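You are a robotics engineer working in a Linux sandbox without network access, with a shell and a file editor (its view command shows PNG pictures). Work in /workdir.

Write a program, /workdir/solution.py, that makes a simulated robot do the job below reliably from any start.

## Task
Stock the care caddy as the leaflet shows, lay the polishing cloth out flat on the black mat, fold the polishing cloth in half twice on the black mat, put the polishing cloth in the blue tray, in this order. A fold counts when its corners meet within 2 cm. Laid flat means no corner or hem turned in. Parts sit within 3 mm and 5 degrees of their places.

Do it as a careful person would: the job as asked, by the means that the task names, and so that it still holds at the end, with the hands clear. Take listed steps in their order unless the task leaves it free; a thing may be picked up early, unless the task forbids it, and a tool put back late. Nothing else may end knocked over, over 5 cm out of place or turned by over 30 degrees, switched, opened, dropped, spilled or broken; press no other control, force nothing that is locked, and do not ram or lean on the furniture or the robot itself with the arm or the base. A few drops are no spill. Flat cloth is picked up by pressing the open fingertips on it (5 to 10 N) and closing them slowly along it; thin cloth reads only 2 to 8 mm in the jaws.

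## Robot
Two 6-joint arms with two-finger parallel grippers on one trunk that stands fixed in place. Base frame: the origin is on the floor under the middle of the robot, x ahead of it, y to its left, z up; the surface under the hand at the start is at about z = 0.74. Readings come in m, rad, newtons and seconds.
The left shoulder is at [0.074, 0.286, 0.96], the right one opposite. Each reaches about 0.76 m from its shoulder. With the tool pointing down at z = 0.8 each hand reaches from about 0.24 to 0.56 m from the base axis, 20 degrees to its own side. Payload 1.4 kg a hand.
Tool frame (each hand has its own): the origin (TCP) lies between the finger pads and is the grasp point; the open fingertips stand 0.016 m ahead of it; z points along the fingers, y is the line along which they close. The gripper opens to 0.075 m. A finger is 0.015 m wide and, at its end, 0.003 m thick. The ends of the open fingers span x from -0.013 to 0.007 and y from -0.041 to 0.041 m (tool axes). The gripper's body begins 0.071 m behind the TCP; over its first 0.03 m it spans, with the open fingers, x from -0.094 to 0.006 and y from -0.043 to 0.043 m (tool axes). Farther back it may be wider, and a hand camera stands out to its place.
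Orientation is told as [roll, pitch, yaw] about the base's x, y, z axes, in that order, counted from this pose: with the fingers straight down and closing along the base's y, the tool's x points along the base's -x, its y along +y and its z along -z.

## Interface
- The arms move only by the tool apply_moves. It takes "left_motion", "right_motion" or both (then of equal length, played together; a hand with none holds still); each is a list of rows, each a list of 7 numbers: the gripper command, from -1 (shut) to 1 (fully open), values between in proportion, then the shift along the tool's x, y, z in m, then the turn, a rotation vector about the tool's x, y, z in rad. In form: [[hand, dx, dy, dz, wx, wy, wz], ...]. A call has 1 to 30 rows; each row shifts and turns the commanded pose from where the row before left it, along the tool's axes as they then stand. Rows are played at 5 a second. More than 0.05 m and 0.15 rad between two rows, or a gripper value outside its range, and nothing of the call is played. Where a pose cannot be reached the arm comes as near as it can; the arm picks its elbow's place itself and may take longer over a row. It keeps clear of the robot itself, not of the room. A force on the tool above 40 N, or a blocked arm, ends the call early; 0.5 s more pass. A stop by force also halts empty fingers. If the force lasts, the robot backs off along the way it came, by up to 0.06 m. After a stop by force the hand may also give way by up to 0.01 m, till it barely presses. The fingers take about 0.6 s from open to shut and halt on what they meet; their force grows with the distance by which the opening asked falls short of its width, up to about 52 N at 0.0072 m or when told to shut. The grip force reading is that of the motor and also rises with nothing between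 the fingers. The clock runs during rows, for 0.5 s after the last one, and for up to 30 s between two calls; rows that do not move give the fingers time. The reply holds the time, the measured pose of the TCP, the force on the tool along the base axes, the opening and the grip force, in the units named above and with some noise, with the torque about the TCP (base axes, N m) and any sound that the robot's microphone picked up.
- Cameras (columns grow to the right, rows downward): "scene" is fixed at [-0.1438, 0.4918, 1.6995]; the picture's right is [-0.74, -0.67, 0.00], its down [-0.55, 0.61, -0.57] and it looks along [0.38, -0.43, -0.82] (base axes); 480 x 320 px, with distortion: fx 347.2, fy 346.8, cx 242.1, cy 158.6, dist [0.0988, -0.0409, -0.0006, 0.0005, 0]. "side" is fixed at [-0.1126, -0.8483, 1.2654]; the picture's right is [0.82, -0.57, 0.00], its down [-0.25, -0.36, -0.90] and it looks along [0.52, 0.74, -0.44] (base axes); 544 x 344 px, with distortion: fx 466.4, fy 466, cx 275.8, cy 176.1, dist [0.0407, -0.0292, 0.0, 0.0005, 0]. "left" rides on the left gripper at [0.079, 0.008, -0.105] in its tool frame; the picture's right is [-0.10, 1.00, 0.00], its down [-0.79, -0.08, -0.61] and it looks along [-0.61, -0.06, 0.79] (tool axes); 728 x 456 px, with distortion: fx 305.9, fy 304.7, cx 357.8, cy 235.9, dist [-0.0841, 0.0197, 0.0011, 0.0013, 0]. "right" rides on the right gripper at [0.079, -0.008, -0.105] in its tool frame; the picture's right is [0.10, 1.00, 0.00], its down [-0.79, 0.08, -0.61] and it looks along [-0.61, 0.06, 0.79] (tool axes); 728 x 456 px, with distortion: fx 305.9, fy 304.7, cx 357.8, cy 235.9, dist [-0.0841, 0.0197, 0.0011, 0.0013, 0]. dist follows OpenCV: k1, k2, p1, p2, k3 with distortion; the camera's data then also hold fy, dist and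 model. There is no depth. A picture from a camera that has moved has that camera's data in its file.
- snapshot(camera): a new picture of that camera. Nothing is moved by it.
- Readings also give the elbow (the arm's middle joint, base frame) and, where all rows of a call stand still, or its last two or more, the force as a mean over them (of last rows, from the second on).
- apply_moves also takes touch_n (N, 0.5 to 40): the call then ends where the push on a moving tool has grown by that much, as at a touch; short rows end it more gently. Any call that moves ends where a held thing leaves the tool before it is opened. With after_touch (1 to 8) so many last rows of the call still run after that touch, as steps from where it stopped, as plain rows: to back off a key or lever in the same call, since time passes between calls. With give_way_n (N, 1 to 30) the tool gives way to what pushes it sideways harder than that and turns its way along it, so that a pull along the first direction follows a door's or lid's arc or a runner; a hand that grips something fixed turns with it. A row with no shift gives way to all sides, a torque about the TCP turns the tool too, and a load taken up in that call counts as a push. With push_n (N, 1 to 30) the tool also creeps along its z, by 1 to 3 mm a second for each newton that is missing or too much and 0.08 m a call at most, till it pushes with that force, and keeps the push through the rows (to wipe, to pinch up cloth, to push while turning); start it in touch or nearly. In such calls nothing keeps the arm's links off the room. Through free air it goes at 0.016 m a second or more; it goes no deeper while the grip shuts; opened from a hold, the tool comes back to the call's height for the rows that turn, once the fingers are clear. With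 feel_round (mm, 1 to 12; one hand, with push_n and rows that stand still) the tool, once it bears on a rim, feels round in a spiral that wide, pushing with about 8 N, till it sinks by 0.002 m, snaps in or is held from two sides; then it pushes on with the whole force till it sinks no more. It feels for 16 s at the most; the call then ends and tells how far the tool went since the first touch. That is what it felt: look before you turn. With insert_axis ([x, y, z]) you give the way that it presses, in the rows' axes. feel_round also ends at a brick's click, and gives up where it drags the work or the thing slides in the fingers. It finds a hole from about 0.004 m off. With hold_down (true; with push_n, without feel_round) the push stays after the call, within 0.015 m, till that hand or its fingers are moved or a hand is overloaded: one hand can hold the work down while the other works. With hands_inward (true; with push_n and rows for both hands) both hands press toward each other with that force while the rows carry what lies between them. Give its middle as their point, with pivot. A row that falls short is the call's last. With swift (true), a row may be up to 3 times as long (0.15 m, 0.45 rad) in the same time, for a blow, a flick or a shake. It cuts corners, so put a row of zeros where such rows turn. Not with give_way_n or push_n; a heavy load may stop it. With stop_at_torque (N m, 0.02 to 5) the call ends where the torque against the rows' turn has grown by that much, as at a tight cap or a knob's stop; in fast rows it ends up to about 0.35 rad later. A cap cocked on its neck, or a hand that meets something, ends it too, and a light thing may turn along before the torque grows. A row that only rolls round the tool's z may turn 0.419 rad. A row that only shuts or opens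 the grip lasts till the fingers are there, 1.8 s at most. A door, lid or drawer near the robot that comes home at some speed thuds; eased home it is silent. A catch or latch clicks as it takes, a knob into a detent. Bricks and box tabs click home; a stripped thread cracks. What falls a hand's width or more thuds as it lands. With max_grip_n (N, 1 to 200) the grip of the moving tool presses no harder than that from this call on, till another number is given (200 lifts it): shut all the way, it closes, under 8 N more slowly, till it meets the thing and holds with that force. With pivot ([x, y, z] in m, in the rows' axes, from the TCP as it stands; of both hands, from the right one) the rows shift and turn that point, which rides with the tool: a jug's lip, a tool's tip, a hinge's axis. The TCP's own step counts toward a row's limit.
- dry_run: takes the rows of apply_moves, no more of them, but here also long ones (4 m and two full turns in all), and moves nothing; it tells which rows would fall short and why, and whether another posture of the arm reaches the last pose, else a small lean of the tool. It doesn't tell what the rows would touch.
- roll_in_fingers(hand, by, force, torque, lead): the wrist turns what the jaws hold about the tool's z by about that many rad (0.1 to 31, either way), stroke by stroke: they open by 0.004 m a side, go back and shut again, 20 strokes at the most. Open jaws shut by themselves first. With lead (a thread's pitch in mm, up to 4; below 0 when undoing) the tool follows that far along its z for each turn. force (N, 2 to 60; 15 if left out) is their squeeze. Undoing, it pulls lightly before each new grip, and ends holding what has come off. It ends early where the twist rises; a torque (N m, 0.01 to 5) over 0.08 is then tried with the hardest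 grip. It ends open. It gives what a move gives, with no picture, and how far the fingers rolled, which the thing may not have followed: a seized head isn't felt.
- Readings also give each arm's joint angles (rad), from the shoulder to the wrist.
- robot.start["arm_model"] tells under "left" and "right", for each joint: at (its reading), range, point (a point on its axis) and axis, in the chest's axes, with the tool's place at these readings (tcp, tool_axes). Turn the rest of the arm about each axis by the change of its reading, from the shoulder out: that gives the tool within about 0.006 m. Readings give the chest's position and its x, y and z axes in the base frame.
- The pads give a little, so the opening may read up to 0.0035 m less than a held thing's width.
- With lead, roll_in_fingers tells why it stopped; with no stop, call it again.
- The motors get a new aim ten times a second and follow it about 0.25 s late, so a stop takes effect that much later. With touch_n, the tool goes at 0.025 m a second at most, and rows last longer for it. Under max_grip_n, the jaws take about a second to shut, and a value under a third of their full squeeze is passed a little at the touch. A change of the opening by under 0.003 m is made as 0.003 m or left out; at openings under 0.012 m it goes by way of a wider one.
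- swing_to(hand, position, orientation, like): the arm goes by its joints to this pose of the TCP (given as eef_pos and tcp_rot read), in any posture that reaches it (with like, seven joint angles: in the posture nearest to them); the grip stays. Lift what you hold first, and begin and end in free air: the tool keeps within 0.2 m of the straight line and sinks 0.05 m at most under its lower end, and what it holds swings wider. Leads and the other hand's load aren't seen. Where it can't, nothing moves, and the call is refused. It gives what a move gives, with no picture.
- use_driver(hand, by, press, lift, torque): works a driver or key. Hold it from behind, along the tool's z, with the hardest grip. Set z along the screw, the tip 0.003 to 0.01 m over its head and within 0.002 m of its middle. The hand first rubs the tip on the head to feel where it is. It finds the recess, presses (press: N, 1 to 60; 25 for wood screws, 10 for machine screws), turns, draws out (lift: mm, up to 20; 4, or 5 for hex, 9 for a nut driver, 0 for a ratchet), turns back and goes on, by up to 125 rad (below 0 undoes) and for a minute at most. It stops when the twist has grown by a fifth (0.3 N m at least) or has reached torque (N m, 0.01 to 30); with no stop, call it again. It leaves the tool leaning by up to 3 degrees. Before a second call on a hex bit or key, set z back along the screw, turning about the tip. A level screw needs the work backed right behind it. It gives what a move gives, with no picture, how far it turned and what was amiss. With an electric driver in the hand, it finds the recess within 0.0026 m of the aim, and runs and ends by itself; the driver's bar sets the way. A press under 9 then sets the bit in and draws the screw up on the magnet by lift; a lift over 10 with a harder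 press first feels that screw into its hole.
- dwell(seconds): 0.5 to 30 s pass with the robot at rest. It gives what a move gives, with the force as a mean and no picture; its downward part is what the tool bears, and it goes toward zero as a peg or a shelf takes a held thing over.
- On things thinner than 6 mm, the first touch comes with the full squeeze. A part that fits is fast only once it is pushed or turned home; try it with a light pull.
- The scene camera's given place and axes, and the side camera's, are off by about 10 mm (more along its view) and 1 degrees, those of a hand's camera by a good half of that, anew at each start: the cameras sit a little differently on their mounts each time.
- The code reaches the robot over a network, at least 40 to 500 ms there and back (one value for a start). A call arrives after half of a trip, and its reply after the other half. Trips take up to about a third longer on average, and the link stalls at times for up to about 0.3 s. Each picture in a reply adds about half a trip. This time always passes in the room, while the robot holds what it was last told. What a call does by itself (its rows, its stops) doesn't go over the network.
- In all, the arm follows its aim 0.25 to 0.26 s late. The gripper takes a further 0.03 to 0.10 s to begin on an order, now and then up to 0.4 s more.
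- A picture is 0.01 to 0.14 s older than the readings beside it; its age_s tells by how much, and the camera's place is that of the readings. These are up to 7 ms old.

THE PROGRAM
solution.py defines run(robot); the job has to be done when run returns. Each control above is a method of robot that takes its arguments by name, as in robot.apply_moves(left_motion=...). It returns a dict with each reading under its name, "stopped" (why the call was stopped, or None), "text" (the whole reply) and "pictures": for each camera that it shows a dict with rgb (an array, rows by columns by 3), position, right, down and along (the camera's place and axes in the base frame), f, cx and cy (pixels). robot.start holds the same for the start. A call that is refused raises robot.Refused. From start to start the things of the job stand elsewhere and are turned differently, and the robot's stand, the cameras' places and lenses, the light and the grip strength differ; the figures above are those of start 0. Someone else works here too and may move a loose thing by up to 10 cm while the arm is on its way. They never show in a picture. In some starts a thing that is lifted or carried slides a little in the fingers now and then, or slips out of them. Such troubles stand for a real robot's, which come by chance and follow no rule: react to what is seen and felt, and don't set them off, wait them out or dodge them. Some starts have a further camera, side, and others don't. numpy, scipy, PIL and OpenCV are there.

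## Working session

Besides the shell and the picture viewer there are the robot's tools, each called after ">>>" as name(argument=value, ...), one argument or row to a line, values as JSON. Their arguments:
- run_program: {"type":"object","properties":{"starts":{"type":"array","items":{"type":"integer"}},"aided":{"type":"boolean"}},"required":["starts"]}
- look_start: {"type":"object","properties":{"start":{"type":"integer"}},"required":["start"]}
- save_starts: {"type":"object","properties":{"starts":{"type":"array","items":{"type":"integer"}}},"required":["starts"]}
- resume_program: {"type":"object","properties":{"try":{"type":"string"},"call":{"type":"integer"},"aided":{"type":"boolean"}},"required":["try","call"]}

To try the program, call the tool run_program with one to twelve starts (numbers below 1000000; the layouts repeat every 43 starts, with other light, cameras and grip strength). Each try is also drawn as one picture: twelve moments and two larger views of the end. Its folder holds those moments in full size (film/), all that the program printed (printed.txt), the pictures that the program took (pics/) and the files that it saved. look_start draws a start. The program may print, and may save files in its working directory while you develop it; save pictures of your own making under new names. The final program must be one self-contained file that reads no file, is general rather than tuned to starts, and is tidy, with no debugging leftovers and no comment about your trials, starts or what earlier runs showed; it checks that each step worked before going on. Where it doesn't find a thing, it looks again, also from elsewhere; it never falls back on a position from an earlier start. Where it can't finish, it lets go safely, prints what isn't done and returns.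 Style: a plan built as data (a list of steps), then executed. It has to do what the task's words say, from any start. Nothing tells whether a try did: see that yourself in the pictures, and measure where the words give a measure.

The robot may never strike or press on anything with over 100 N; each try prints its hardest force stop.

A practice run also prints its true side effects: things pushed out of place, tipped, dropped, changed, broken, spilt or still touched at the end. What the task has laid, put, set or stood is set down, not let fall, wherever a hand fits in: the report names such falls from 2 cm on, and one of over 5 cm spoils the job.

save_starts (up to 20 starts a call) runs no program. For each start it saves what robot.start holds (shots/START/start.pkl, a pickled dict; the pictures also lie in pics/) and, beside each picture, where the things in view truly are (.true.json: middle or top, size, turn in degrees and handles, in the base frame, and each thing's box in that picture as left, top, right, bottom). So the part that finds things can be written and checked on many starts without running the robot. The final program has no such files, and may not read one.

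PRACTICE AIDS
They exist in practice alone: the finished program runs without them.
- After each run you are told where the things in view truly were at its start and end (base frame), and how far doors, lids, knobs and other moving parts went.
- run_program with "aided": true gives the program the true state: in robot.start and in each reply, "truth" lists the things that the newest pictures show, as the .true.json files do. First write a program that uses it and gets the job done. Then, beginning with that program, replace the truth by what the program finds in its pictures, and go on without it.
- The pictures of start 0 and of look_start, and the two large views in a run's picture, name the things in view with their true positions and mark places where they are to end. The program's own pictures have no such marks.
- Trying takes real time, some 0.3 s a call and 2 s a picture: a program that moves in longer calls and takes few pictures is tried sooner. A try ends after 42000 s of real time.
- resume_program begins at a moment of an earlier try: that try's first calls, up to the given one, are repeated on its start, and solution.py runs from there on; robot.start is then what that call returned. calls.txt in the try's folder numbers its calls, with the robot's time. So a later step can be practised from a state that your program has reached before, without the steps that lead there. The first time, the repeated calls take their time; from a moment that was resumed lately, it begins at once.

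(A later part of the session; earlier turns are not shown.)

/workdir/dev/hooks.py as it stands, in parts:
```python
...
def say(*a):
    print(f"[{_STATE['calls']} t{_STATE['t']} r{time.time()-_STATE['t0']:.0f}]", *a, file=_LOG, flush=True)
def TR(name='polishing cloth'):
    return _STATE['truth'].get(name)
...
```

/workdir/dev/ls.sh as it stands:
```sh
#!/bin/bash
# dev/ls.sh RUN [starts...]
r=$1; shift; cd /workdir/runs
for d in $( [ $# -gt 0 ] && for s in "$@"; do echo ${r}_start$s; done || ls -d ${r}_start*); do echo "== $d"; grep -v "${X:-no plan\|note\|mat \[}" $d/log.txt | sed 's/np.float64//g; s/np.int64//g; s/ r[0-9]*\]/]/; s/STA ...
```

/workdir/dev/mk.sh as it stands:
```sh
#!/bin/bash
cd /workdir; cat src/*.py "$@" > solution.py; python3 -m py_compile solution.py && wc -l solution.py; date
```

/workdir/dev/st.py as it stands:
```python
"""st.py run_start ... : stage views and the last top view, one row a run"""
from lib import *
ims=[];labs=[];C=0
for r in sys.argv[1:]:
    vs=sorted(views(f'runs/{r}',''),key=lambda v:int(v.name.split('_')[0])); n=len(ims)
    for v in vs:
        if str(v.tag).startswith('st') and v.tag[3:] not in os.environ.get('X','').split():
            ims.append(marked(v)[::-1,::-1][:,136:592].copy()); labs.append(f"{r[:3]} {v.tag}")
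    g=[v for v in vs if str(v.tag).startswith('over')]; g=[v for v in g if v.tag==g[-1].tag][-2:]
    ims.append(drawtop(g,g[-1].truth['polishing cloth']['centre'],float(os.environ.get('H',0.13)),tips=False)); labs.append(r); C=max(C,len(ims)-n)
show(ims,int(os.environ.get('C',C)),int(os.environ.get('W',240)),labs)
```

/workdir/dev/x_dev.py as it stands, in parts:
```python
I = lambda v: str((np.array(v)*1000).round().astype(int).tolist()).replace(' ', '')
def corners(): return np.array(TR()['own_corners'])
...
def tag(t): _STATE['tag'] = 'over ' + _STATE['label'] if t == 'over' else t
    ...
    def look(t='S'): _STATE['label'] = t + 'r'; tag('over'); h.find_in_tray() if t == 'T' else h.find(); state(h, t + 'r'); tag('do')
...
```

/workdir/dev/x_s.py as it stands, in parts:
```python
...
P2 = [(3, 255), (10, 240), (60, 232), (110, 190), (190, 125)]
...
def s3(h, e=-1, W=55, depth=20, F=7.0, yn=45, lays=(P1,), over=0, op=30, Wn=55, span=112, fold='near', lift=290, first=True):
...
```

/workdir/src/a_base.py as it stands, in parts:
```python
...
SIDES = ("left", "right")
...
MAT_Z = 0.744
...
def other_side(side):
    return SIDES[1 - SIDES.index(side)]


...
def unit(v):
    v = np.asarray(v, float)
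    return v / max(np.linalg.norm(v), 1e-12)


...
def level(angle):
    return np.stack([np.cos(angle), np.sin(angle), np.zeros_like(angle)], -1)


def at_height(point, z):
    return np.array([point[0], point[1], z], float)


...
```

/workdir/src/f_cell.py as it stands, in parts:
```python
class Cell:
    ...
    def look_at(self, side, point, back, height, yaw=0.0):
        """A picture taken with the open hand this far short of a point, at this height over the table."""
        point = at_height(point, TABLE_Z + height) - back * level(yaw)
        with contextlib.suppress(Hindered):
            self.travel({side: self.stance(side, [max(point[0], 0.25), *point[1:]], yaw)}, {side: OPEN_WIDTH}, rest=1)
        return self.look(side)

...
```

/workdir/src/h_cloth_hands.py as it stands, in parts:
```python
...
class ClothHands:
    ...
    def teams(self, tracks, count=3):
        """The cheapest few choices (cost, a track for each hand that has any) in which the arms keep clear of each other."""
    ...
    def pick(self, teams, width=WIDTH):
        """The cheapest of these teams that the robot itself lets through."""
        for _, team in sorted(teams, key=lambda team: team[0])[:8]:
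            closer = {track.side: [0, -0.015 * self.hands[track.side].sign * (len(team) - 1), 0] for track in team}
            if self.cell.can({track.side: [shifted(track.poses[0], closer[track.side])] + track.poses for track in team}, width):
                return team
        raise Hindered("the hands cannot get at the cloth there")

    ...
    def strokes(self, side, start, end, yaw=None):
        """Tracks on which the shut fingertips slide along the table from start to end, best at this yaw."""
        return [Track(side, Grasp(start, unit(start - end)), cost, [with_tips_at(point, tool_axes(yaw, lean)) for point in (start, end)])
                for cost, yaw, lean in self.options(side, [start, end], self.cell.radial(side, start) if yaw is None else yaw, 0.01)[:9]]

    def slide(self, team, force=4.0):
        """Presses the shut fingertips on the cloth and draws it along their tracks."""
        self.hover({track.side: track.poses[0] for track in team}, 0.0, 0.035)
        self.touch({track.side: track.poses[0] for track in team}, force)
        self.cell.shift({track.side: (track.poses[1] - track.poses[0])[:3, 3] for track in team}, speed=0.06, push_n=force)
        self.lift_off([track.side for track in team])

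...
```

```bash
cd /workdir && cat >> dev/x_s.py <<'EOF'
def iron(h, F=6.0, inset=8, fold='near'):
    q = h.quad; ends = dict(right=q.corners[0], left=q.corners[3]) if fold == 'near' else dict(right=q.corners[1], left=q.corners[2])
    ins = inset/1000*level(q.yaw)*(1 if fold == 'near' else -1); mid = (ends['left'] + ends['right'])/2
    def side_view(t): tag('st ' + t); h.cell.look_at('right', ends['right'], 0.09, 0.075, 1.2); say('   top', I(TR()['top_z'] - MAT_Z))
    side_view('before')
    for s in SIDES:
        o = other_side(s); way = unit(ends[s] - mid); P = lambda p: at_height(p + ins, MAT_Z)
        h.slide(h.pick(h.teams({s: h.strokes(s, P(mid + 0.005*way), P(ends[s] - 0.008*way), q.yaw), o: h.strokes(o, P(ends[o] + 0.012*way), P(ends[o] + 0.0119*way), q.yaw)}), 0.0), F)
    side_view('after')
EOF
cat >> dev/resume.txt <<'EOF'
117 104_start31 171 look('F');iron(h);look('F');s3(h,-1,lays=(P2,));look('G')
EOF
dev/mk.sh dev/hooks.py dev/x_dev.py dev/x_s.py
```

```text
2988 solution.py
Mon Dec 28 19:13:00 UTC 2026
```

>>> resume_program(
  try="104_start31",
  call=171,
  aided=true,
)

```text
start 31: the program ran to its end; ended at 388 s after 62 calls; force stops 0; side effects: none; picture: runs/117_start31/film.png
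truly, at the start (base frame, m): floor oil bottle middle [0.402, -0.193, 0.79], turned 108.0 degrees; beeswax jar middle [0.538, -0.387, 0.76], turned -135.0 degrees; felt buffer middle [0.457, -0.274, 0.764], turned -87.0 degrees; light stain pot middle [0.346, -0.372, 0.763], turned 152.0 degrees; dark stain pot middle [0.325, -0.162, 0.763], turned -75.0 degrees; polishing cloth middle [0.611, 0.411, 0.758], its own corners [[0.573, 0.403, 0.741], [0.624, 0.319, 0.741], [0.551, 0.38, 0.741], [0.675, 0.527, 0.744]], 23% lying open; black mat top [0.503, 0.08, 0.744], turned -90.0 degrees; tray top [0.447, 0.4, 0.744], turned -96.0 degrees; yellow lead middle [0.381, -0.56, 0.743]; yellow plug middle [0.48, -0.53, 0.747], turned -90.0 degrees; yellow plug middle [0.48, -0.59, 0.747], turned -90.0 degrees; blue tray middle [0.447, 0.4, 0.75], turned -96.0 degrees; red plug middle [0.48, -0.674, 0.747], turned -90.0 degrees; gypsum cube middle [0.573, -0.598, 0.775], turned -90.0 degrees; care caddy middle [0.573, -0.245, 0.753], turned -90.0 degrees; cement cube middle [0.573, -0.676, 0.775], turned -90.0 degrees
truly, at the end (base frame, m): floor oil bottle middle [0.402, -0.193, 0.79], turned 108.0 degrees; beeswax jar middle [0.538, -0.387, 0.76], turned -135.0 degrees; felt buffer middle [0.457, -0.274, 0.764], turned -87.0 degrees; light stain pot middle [0.346, -0.372, 0.763], turned 152.0 degrees; dark stain pot middle [0.383, -0.153, 0.763], turned -82.0 degrees; polishing cloth middle [0.439, 0.013, 0.751], its own corners [[0.512, -0.04, 0.745], [0.481, -0.064, 0.745], [0.514, -0.045, 0.745], [0.521, -0.04, 0.745]], 27% lying open; black mat top [0.503, 0.08, 0.744], turned -90.0 degrees; tray top [0.447, 0.4, 0.744], turned -96.0 degrees; blue tray middle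 [0.447, 0.4, 0.75], turned -96.0 degrees; care caddy middle [0.573, -0.245, 0.753], turned -90.0 degrees; leaflet middle [0.792, -0.157, 0.873], turned -99.0 degrees
```

```bash
cd /workdir && dev/ls.sh 117; W=380 C=4 ./py dev/st.py 117_start31
```

```text
== 117_start31
[174] Fr open 0.51 area 0.0417 sides [144,288,142,289] fill 0.974 dent 2 yaw 2 box [146,294] mat 0 MEET {10:3,32:2}
[176]    top 9
[198]    top 10
[201] Fr open 0.5 area 0.0416 sides [143,285,143,291] fill 0.970 dent 2 yaw 2 box [146,293] mat 0 MEET {10:4,32:2}
[209]    nose l lean 16 before [-21,1,1] [-19,-1,3] held [-20,-13,-8] [-18,-16,-5] w 2.6
[209]    30,300/30,0
[212]    tip [33,-1,0]
[219]    second w 3.1
[222]     hang bottom [0,3,-9] top [-6,8,-3] bottom-A [-4,-33,-256] top-A [17,12,0] span 85
[224]     half bottom [-30,18,-4] top [-6,5,-4] bottom-A [22,141,-129] top-A [14,8,-11] span 92
[226]     back bottom [-30,18,-4] top [-5,5,-4] bottom-A [23,95,-97] top-A [15,9,-11] span 91
[228]     placed bottom [-32,23,-4] top [-8,8,0] bottom-A [19,14,-8] top-A [14,9,-7] span 92
[233] Gr open 0.27 area 0.0213 sides [161,149,151,132] fill 0.874 dent 11 yaw 1 box [163,150] mat 1 at [[5,7,0],[-26,-17,0],[7,2,0],[14,7,0]] MEET {10:39,20:5,21:38,30:9,31:46,32:8}
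[233] END
```

View /workdir/view/a.png

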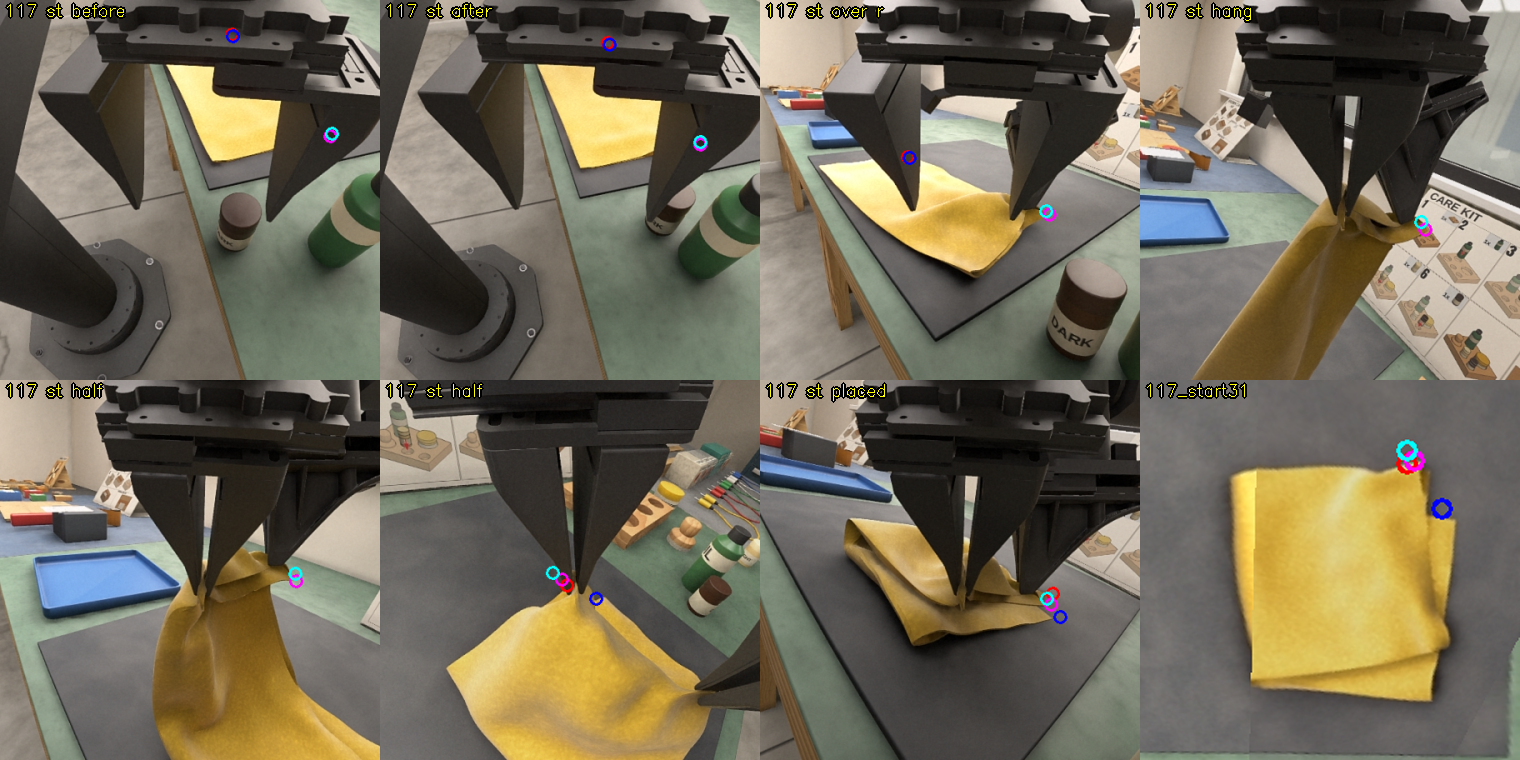

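```bash
cd /workdir && ls && ls src dev && wc -l src/*.py && cat dev/mk.sh && cat dev/resume.txt | tail -5
```

```text
__pycache__
bak_src_052
bak_src_054
bak_src_055
bak_src_063
bak_src_103
dev
pics
py
runs
shots
solution.py
src
src_old
start0
view
dev:
balls.npy
cal.pkl
cs.sh
fake.py
hooks.py
lg.sh
lib.py
ls.sh
mk.sh
ov.py
probe_data.pkl
reach.py
resume.txt
seq.py
sheet.py
st.py
summ.py
summ2.py
sv.py
t.py
t_blunt.py
t_cal.py
t_cal2.py
t_data.py
t_drift.py
t_dry.py
t_f.py
t_fix.py
t_free.py
t_holes.py
t_mount.py
t_over.py
t_part.py
t_plan.py
t_probe.py
t_probe2.py
t_probe3.py
t_probe4.py
t_seat.py
t_shape.py
t_sim.py
t_sur.py
t_tips.py
t_tumble.py
t_turn.py
t_two.py
t_two2.py
t_two3.py
t_two4.py
t_two5.py
t_v.py
tips.pkl
vv.py
x_c.py
x_calib.py
x_cloth1.py
x_cloth2.py
x_cloth3.py
x_cloth4.py
x_cloth5.py
x_common.py
x_dev.py
x_dry.py
x_e.py
x_f.py
x_fold1.py
x_fold2.py
x_fold3.py
x_fric.py
x_g.py
x_iron.py
x_lib.py
x_probe.py
x_run.py
x_s.py
x_sim.py
x_smoke.py
x_stock.py
x_t.py
x_two.py
xs.py

src:
a_base.py
b_motion.py
c_view.py
d_landmarks.py
e_calibration.py
e_room.py
f_cell.py
g_cloth_sight.py
h_cloth_hands.py
i_part_sight.py
j_stocking.py
k_spreading.py
l_folding.py
m_plan.py
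   170 src/a_base.py
   187 src/b_motion.py
   202 src/c_view.py
   213 src/d_landmarks.py
   106 src/e_calibration.py
    87 src/e_room.py
   242 src/f_cell.py
   143 src/g_cloth_sight.py
   250 src/h_cloth_hands.py
   153 src/i_part_sight.py
   425 src/j_stocking.py
   272 src/k_spreading.py
   192 src/l_folding.py
    73 src/m_plan.py
  2715 total
#!/bin/bash
cd /workdir; cat src/*.py "$@" > solution.py; python3 -m py_compile solution.py && wc -l solution.py; date
113 107_start10 106 look('F');s2(h,1);look('G')
114 104_start31 171 look('F');s2(h,-1);look('G')
115 107_start10 106 look('F');s3(h,1,lays=(P1,P2,P3));look('G')
116 104_start31 171 look('F');s3(h,-1,lays=(P1,P2,P3));look('G')
117 104_start31 171 look('F');iron(h);look('F');s3(h,-1,lays=(P2,));look('G')
```

```bash
cd /workdir && cat src/l_folding.py && cat src/m_plan.py
```

```text
class Folding(Spreading):
    """Folding the flat cloth twice, each time by lifting its middle line and laying it down doubled, and putting it away."""

    # The way of the fingers as they lay a doubled cloth down, as (distance before the end, height).
    FIRST_LAYING = [(0.21, 0.185), (0.205, 0.135), (0.19, 0.115), (0.13, 0.105), (0.07, 0.06), (0.03, 0.025), (0.008, 0.012), (0, 0.004)]
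    SECOND_LAYING = [(0.26, 0.165), (0.25, 0.135), (0.17, 0.108), (0.115, 0.085), (0.07, 0.052), (0.035, 0.028), (0.008, 0.016), (0, 0.01)]

    HEMS, HEM_WIDTH = {"left": [2, 3], "right": [0, 1]}, 0.045
    FAR_WIDTH, NEAR_WIDTH, FAR_BIAS, NEAR_BIAS = 0.052, 0.052, 0.002, -0.003

    def is_halved(self):
        quad = self.quad
        return self.on_mat() and quad.fill > 0.95 and 0.135 < quad.box.min() < 0.156 and 0.275 < quad.size[1] < 0.3

    def is_bundle(self):
        """Whether the cloth has about the shape that two folds give it."""
        return 0.015 < self.seen.area < 0.024 and self.quad.fill > 0.78 and self.quad.box.max() < 0.18

    def is_quartered(self):
        return self.is_bundle() and self.on_mat() and self.quad.fill > 0.92 and self.quad.box.max() < 0.153

    def in_tray_axes(self, points):
        return apply(inverse(level_frame(self.cell.tray.place)), points)[..., :2]

    def is_over_tray(self):
        return self.is_bundle() and np.abs(self.in_tray_axes(self.seen.middle)).max() < 0.07

    def is_in_tray(self):
        return self.is_bundle() and np.abs(self.in_tray_axes(self.seen.outline)).max() < Tray.half[0] + 0.003

    def reaches(self, cloth, point, inward):
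        """How far a close picture shows the cloth to reach from a point near its edge: to the right, to the left and outward."""
        offsets = cloth.outline[cloth.free] - point
        depth, aside = offsets @ inward, offsets @ np.cross(UP, inward)
        ends = [(np.abs(depth - 0.04) < 0.028) & (sign * aside > 0.06) for sign in (-1, 1)]
        if min(end.sum() for end in ends) < 15:
            raise Hindered("the ends of the cloth are not in view")
        lines = [np.polyfit(depth[end], aside[end], 1) for end in ends]
        edge = (np.abs(aside) < 0.05) & (depth < 0.05)
        return [abs(offset) / math.hypot(1, slope) for slope, offset in lines] + [-np.median(depth[edge]) if edge.sum() > 10 else np.nan]

    def pinch_middles(self, tracks, width, force, inset, bias=0.0, within=0.0045, tries=4):
        """Each hand pinches midway along its edge of the cloth, and sets the cloth down to try again if that is seen to be off."""
        cell, nudges = self.cell, dict.fromkeys((track.side for track in tracks), 0.0)
        for left_to_go in reversed(range(tries)):
            for track in tracks:
                inward, point = track.grasp.inward, tips_of(track.poses[0])
                right, left, out = self.reaches(self.close_up(track.side, self.quad.middle, 0.26), point, inward)
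                track.poses[0] = shifted(track.poses[0], ((left - right) / 2 + bias + nudges[track.side]) * np.cross(UP, inward)
                                         + np.nan_to_num(inset - out) * inward)
                aimed(self, track, right, left, out)
            held, missed = self.pinch({track.side: track.poses[0] for track in tracks}, width, force, 0.022), []
            for track in tracks:
                right, left, _ = self.reaches(self.close_up(track.side, self.quad.middle, 0.26), cell.tips(track.side), track.grasp.inward)
                off = (right - left) / 2 - bias
                pinched(self, track, right, left, off)
                if track.side not in held or left_to_go and (abs(off) > within or right + left > 0.265):
                    nudges[track.side] -= np.clip(0.4 * off, -0.004, 0.004) * (track.side in held)
                    missed.append(track)
            if not missed:
                return
            tracks = missed
            cell.move({track.side: raised(track.poses[0], 0.006) for track in tracks}, speed=0.1, persist=True)
            cell.set_grips({track.side: grip_for(width) for track in tracks}, 5)
            cell.move({track.side: cell.above(track.side, track.poses[0], 0.08) for track in tracks}, rest=1)
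        raise Hindered("the cloth did not come up in the fingers")

    def hem_tracks(self, side, point):
        """Tracks on which a hand lifts the cloth by this point of a side hem, and lays it down square to the robot."""
        cell, quad, sign = self.cell, self.quad, self.hands[side].sign
        end = np.array([max(self.middle[0] - 0.135, 0.31), self.best_place()[1] + sign * (apart(point, quad.middle) + 0.003), MAT_Z])
        stations = [(point + rise * UP, quad.yaw) for rise in (0.07, 0.13, 0.18)] + [(end + [back, 0, rise], 0.0) for back, rise in self.FIRST_LAYING]
        tracks = []
        for askew, lean in itertools.product((0.0, 0.2, 0.4), (0.15, 0.27, 0.0)):
            turn = -sign * (math.pi / 2 - askew)
            first = with_tips_at(point, tool_axes(quad.yaw + turn, lean))
            if cell.room_at(side, first, self.HEM_WIDTH) > 0.002:
                poses = [cell.leaning(side, spot, tool_axes(yaw + turn, lean), width=0.01) for spot, yaw in stations]
                if not any(pose is None for pose in poses):
                    tracks.append(Track(side, Grasp(point, level(quad.yaw - sign * math.pi / 2)), 3 * askew + abs(lean - 0.15), [first] + poses))
        return tracks

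    def fold_once(self):
        """Both hands lift the cloth by the middles of its side hems, and lay it down with the fold toward the robot."""
        hems = {side: self.quad.corners[self.HEMS[side]].mean(axis=0) for side in SIDES}
        team = self.pick(self.teams({side: self.hem_tracks(side, at_height(hems[side] + 0.017 * unit(self.quad.middle - hems[side]), MAT_Z))
                                     for side in SIDES}, 8))
        self.hover({track.side: track.poses[0] for track in team}, self.HEM_WIDTH, 0.11)
        self.pinch_middles(team, self.HEM_WIDTH, self.FORCE, 0.017)
        spare = (apart(*[self.cell.tips(side) for side in SIDES]) - apart(*[track.grasp.point for track in team])) / 2
        self.carry({track.side: [shifted(pose, -spare * track.grasp.inward) for pose in track.poses[1:]] for track in team})
        self.let_go(dict.fromkeys(SIDES, level(0.0)), wipe=0.025)

    def abreast(self, far, near, width=0.004, rolls=(0, -10, -20, -30)):
        """Poses for the left and right hand on two points of a ridge. They are too close for both to stand upright, so the left lies over."""
        cell, yaw = self.cell, heading(far - near)
        choices = {"left": (far, 0.004, [(roll + 0.3 * abs(lean), roll, lean) for roll in range(50, 71, 5) for lean in range(-10, 31, 5)]),
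                   "right": (near, width, [(0.4 * lean - 1.2 * roll, roll, lean) for roll in rolls for lean in range(5, 46, 5)])}
        found = []
        for side, (point, span, tilts) in choices.items():
            costs, rolled, leans = np.radians(tilts).T
            poses = with_tips_at(point, rot(yaw * UP) @ rot(np.outer(rolled, [-1, 0, 0])) @ tool_axes(0.0 * leans, leans))
            fitting = cell.room_at(side, poses, max(span, 0.02 * (side == "left"))) > 0.002
            found.append([(cost, pose, cell.bulk_at(side, [pose], span)) for cost, pose in zip(costs[fitting], poses[fitting])])
        for left, right in sorted(itertools.product(*found), key=lambda pair: pair[0][0] + pair[1][0]):
            if between(left[2], right[2]).min() > 0.012:
                return left[1], right[1]
        raise Hindered("the hands cannot get at the cloth there")

    def fold_again(self):
        """The hands lift the halved cloth by the middles of its open edge and its fold, and lay it down with the new fold to the left."""
        cell, quad, ahead = self.cell, self.quad, level(self.quad.yaw)
        far, near = [at_height(quad.middle + way * (quad.size[0] / 2 - inset) * ahead, MAT_Z) for way, inset in ((1, 0.014), (-1, 0.018))]
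        lean = self.on_table("left", far, [quad.yaw], self.FAR_WIDTH)[0]
        if not np.isfinite(lean):
            raise Hindered("the hands cannot get at the cloth there")
        first = Track("left", Grasp(far, -ahead), 0.0, [with_tips_at(far, tool_axes(quad.yaw, lean))])
        self.hover({"left": first.poses[0]}, self.FAR_WIDTH, 0.11)
        self.pinch_middles([first], self.FAR_WIDTH, 10.0, 0.014, self.FAR_BIAS)
        far = tips_of(first.poses[0])
        lying, upright = self.abreast(far + 0.016 * UP, near, self.NEAR_WIDTH, (0,))
        cell.move({"left": lying}, speed=0.08, persist=True)
        cell.travel({"right": cell.above("right", upright, 0.08)}, {"right": self.NEAR_WIDTH}, rest=1)
        second = Track("right", Grasp(near, ahead), 0.0, [upright])
        self.pinch_middles([second], self.NEAR_WIDTH, 10.0, 0.018, self.NEAR_BIAS)
        near = tips_of(second.poses[0])
        middle, half, yaw = (far + near) / 2, apart(far, near) / 2, heading(far - near)
        run = np.clip(0.0, self.middle[1] + 0.1, self.middle[1] + 0.12) - middle[1]
        stations = [(0.0, 0.04, yaw), (0.0, 0.08, yaw / 2), ((run - self.SECOND_LAYING[0][0]) / 2, 0.13, 0.0)]
        stations += [(run - back, rise, 0.0) for back, rise in self.SECOND_LAYING]
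        pairs = [self.abreast(*[middle + [0, y, z] + way * half * level(yaw) for way in (1, -1)]) for y, z, yaw in stations]
        ways = dict(zip(SIDES, map(list, zip(*pairs))))
        self.carry({s: w[:4] for s, w in ways.items()}); stage(self, 'right', 'hang')
        self.carry({s: w[4:] for s, w in ways.items()}); stage(self, 'right', 'laid')
        upward = cell.pose("left")[:3, 1] * np.sign(cell.pose("left")[2, 1])
        cell.rig.play({"left": [(shifted(self.hands["left"].goal, width / 2 * upward), grip_for(width)) for width in (0.008, 0.014, 0.02, 0.02)]})
        cell.shift({"left": [0, 0.03, 0.008]}, speed=0.06)
        cell.shift({"left": [0, 0.03, 0.05]}, speed=0.15)
        self.let_go({"right": level(-math.pi / 2)}, 0.035, wipe=0.025)

    def square_up(self, width=0.07):
        """Closes the fingers part way on the stack of corners from both sides, which pushes the layers into line."""
        corner, inward = self.quad.corners[0], self.quad.inwards[0]
        cell, point = self.cell, at_height(corner + 0.017 * inward, MAT_Z)
        teams = [team for side in SIDES for team in self.teams(
            {side: [self.track(side, Grasp(point, inward), option, []) for option in self.options(side, point, heading(inward), width)
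                    if abs(wrap(option[1] - heading(inward), math.pi)) < 0.3]})]
        track, = self.pick(teams, width)
        self.hover({track.side: track.poses[0]}, width)
        tip = self.tip_in(self.close_up(track.side, corner), corner, -inward)
        self.press({track.side: shifted(track.poses[0], (tip - corner) * [1, 1, 0] - 0.003 * inward)}, 6.0)
        cell.set_grips({track.side: grip_for(0.016)}, round(width / 0.009))
        cell.set_grips({track.side: grip_for(0.045)}, 3)
        self.lift_off([track.side])

    def find_tray(self):
        view = self.cell.look_at("left", self.cell.tray.place, 0.04, 0.26)
        self.cell.tray = self.cell.find(Tray, "left", [view], ndimage.binary_dilation(view.cached(clothiness) > 0.7, iterations=4))
        return view

    def find_in_tray(self):
        view = self.find_tray()
        self.seen = self.look_round(at_height(self.cell.tray.place, MAT_Z), [view])
        if self.seen.area < 0.006 or not self.seen.free.all():
            return self.find()
        self.quad = Quad(self.seen)

    def centre_in_tray(self):
        middle = at_height(self.cell.tray.place, MAT_Z)
        off = (self.seen.middle - middle) * [1, 1, 0]
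        self.drag(["left"], self.seen.middle - 0.035 * unit(off), -off)

    def put_away(self):
        """The left hand takes the folded cloth by the corner where both folds meet, and draws it over the rim into the tray."""
        cell, side, quad = self.cell, "left", self.quad
        self.find_tray()
        corner, outward = quad.corners[2], -quad.inwards[2]
        grasp, way = Grasp(at_height(corner - 0.026 * outward, MAT_Z), -outward), level(wrap(cell.tray.place[2], math.pi / 2) + math.pi / 4)
        end = at_height(cell.tray.place, MAT_Z) + 0.073 * way + 0.012 * np.cross(UP, way)
        stations = [(grasp.point + share * (end - 0.09 * way - grasp.point) + rise * UP, share)
                    for share, rise in ((0.15, 0.05), (0.6, 0.055), (1.0, 0.055))]
        stations += [(end - back * way + rise * UP, 1.0) for back, rise in ((0.04, 0.04), (0.005, 0.025), (0.0, 0.008))]
        track, = self.pick(self.teams({side: [self.track(side, grasp, option, stations, wrap(heading(way) - heading(outward)))
                                              for option in self.options(side, grasp.point, heading(outward), 0.06)[:8]]}), 0.03)
        self.hover({side: track.poses[0]}, 0.06)
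        tip = self.tip_in(self.close_up(side, corner), corner, outward)
        if not self.pinch({side: shifted(track.poses[0], (tip + 0.004 * outward - corner) * [1, 1, 0])}, 0.06, 6.0, 0.025):
            raise Hindered("the cloth did not come up in the fingers")
        self.carry({side: track.poses[1:]})
        self.let_go({side: np.zeros(3)}, 0.03)


def always():
    return True


@dataclasses.dataclass
class Step:
    """A step of the job. Each try does the first of its actions whose condition holds, and then looks."""

    name: str
    actions: list
    done: Callable
    tries: int
    look: Callable = always
    put_down: Callable = always
    fall_back: "Step" = None


def make_plan(cell):
    stocking, cloth = Stocking(cell), Folding(cell)
    flat = Step("lay the polishing cloth out flat on the black mat", [(always, cloth.spread)],
                cloth.is_flat, 32, cloth.find, cloth.put_down)
    return [
        Step("find the black mat, the care caddy and the blue tray", [(always, cell.survey)], lambda: cell.caddy is not None, 2),
        *[Step(f"stand the {part.name} in its hole in the care caddy", [(always, partial(stocking.stock, part))],
               partial(stocking.has_stocked, part), 9, put_down=stocking.put_down) for part in PARTS],
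        Step("find the polishing cloth", [(always, cloth.find)], lambda: cloth.quad is not None, 2),
        flat,
        Step("fold the polishing cloth in half", [(cloth.is_flat, cloth.fold_once)],
             cloth.is_halved, 2, cloth.find, cloth.put_down, flat),
        Step("fold the polishing cloth in half again", [(cloth.is_halved, cloth.fold_again), (cloth.is_bundle, cloth.square_up)],
             cloth.is_quartered, 4, cloth.find, cloth.put_down, flat),
        Step("put the polishing cloth in the blue tray", [(cloth.is_over_tray, cloth.centre_in_tray), (cloth.is_bundle, cloth.put_away)],
             cloth.is_in_tray, 4, cloth.find_in_tray, cloth.put_down, flat),
        Step("draw the hands clear", [(always, cell.withdraw)], cell.is_withdrawn, 2),
    ]


def carry_out(step, mishaps):
    """Tries a step till it is seen to be done; true if it is."""
    for _ in range(step.tries):
        action = next((action for applies, action in step.actions if applies()), None)
        if step.done() or action is None:
            break
        begin(step)
        try:
            action()
        except mishaps as mishap:
            print(f"{step.name}: {mishap}"); say('MISHAP', mishap, short_trace() if not isinstance(mishap, Trouble) else '')
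            step.put_down()
        tag('over'); step.look(); after(step)
    return step.done()


def run(robot):
    cell = Cell(robot)
    plan, mishaps = make_plan(cell), (Trouble, robot.Refused, ValueError, IndexError)
    index, fresh_starts = first_step(plan), 4
    try:
        while index < len(plan):
            step = plan[index]
            if carry_out(step, mishaps):
                index += 1
            elif step.fall_back and fresh_starts:
                index, fresh_starts = plan.index(step.fall_back), fresh_starts - 1; say('FALL BACK')
            else:
                raise Trouble("a step could not be finished")
    except mishaps as mishap:
        print(f"Stopped, since {mishap}. Not done: " + "; ".join(step.name for step in plan[index:-1])); say('STOPPED', mishap, short_trace())
        with contextlib.suppress(*mishaps):
            plan[index].put_down()
            cell.withdraw()
```

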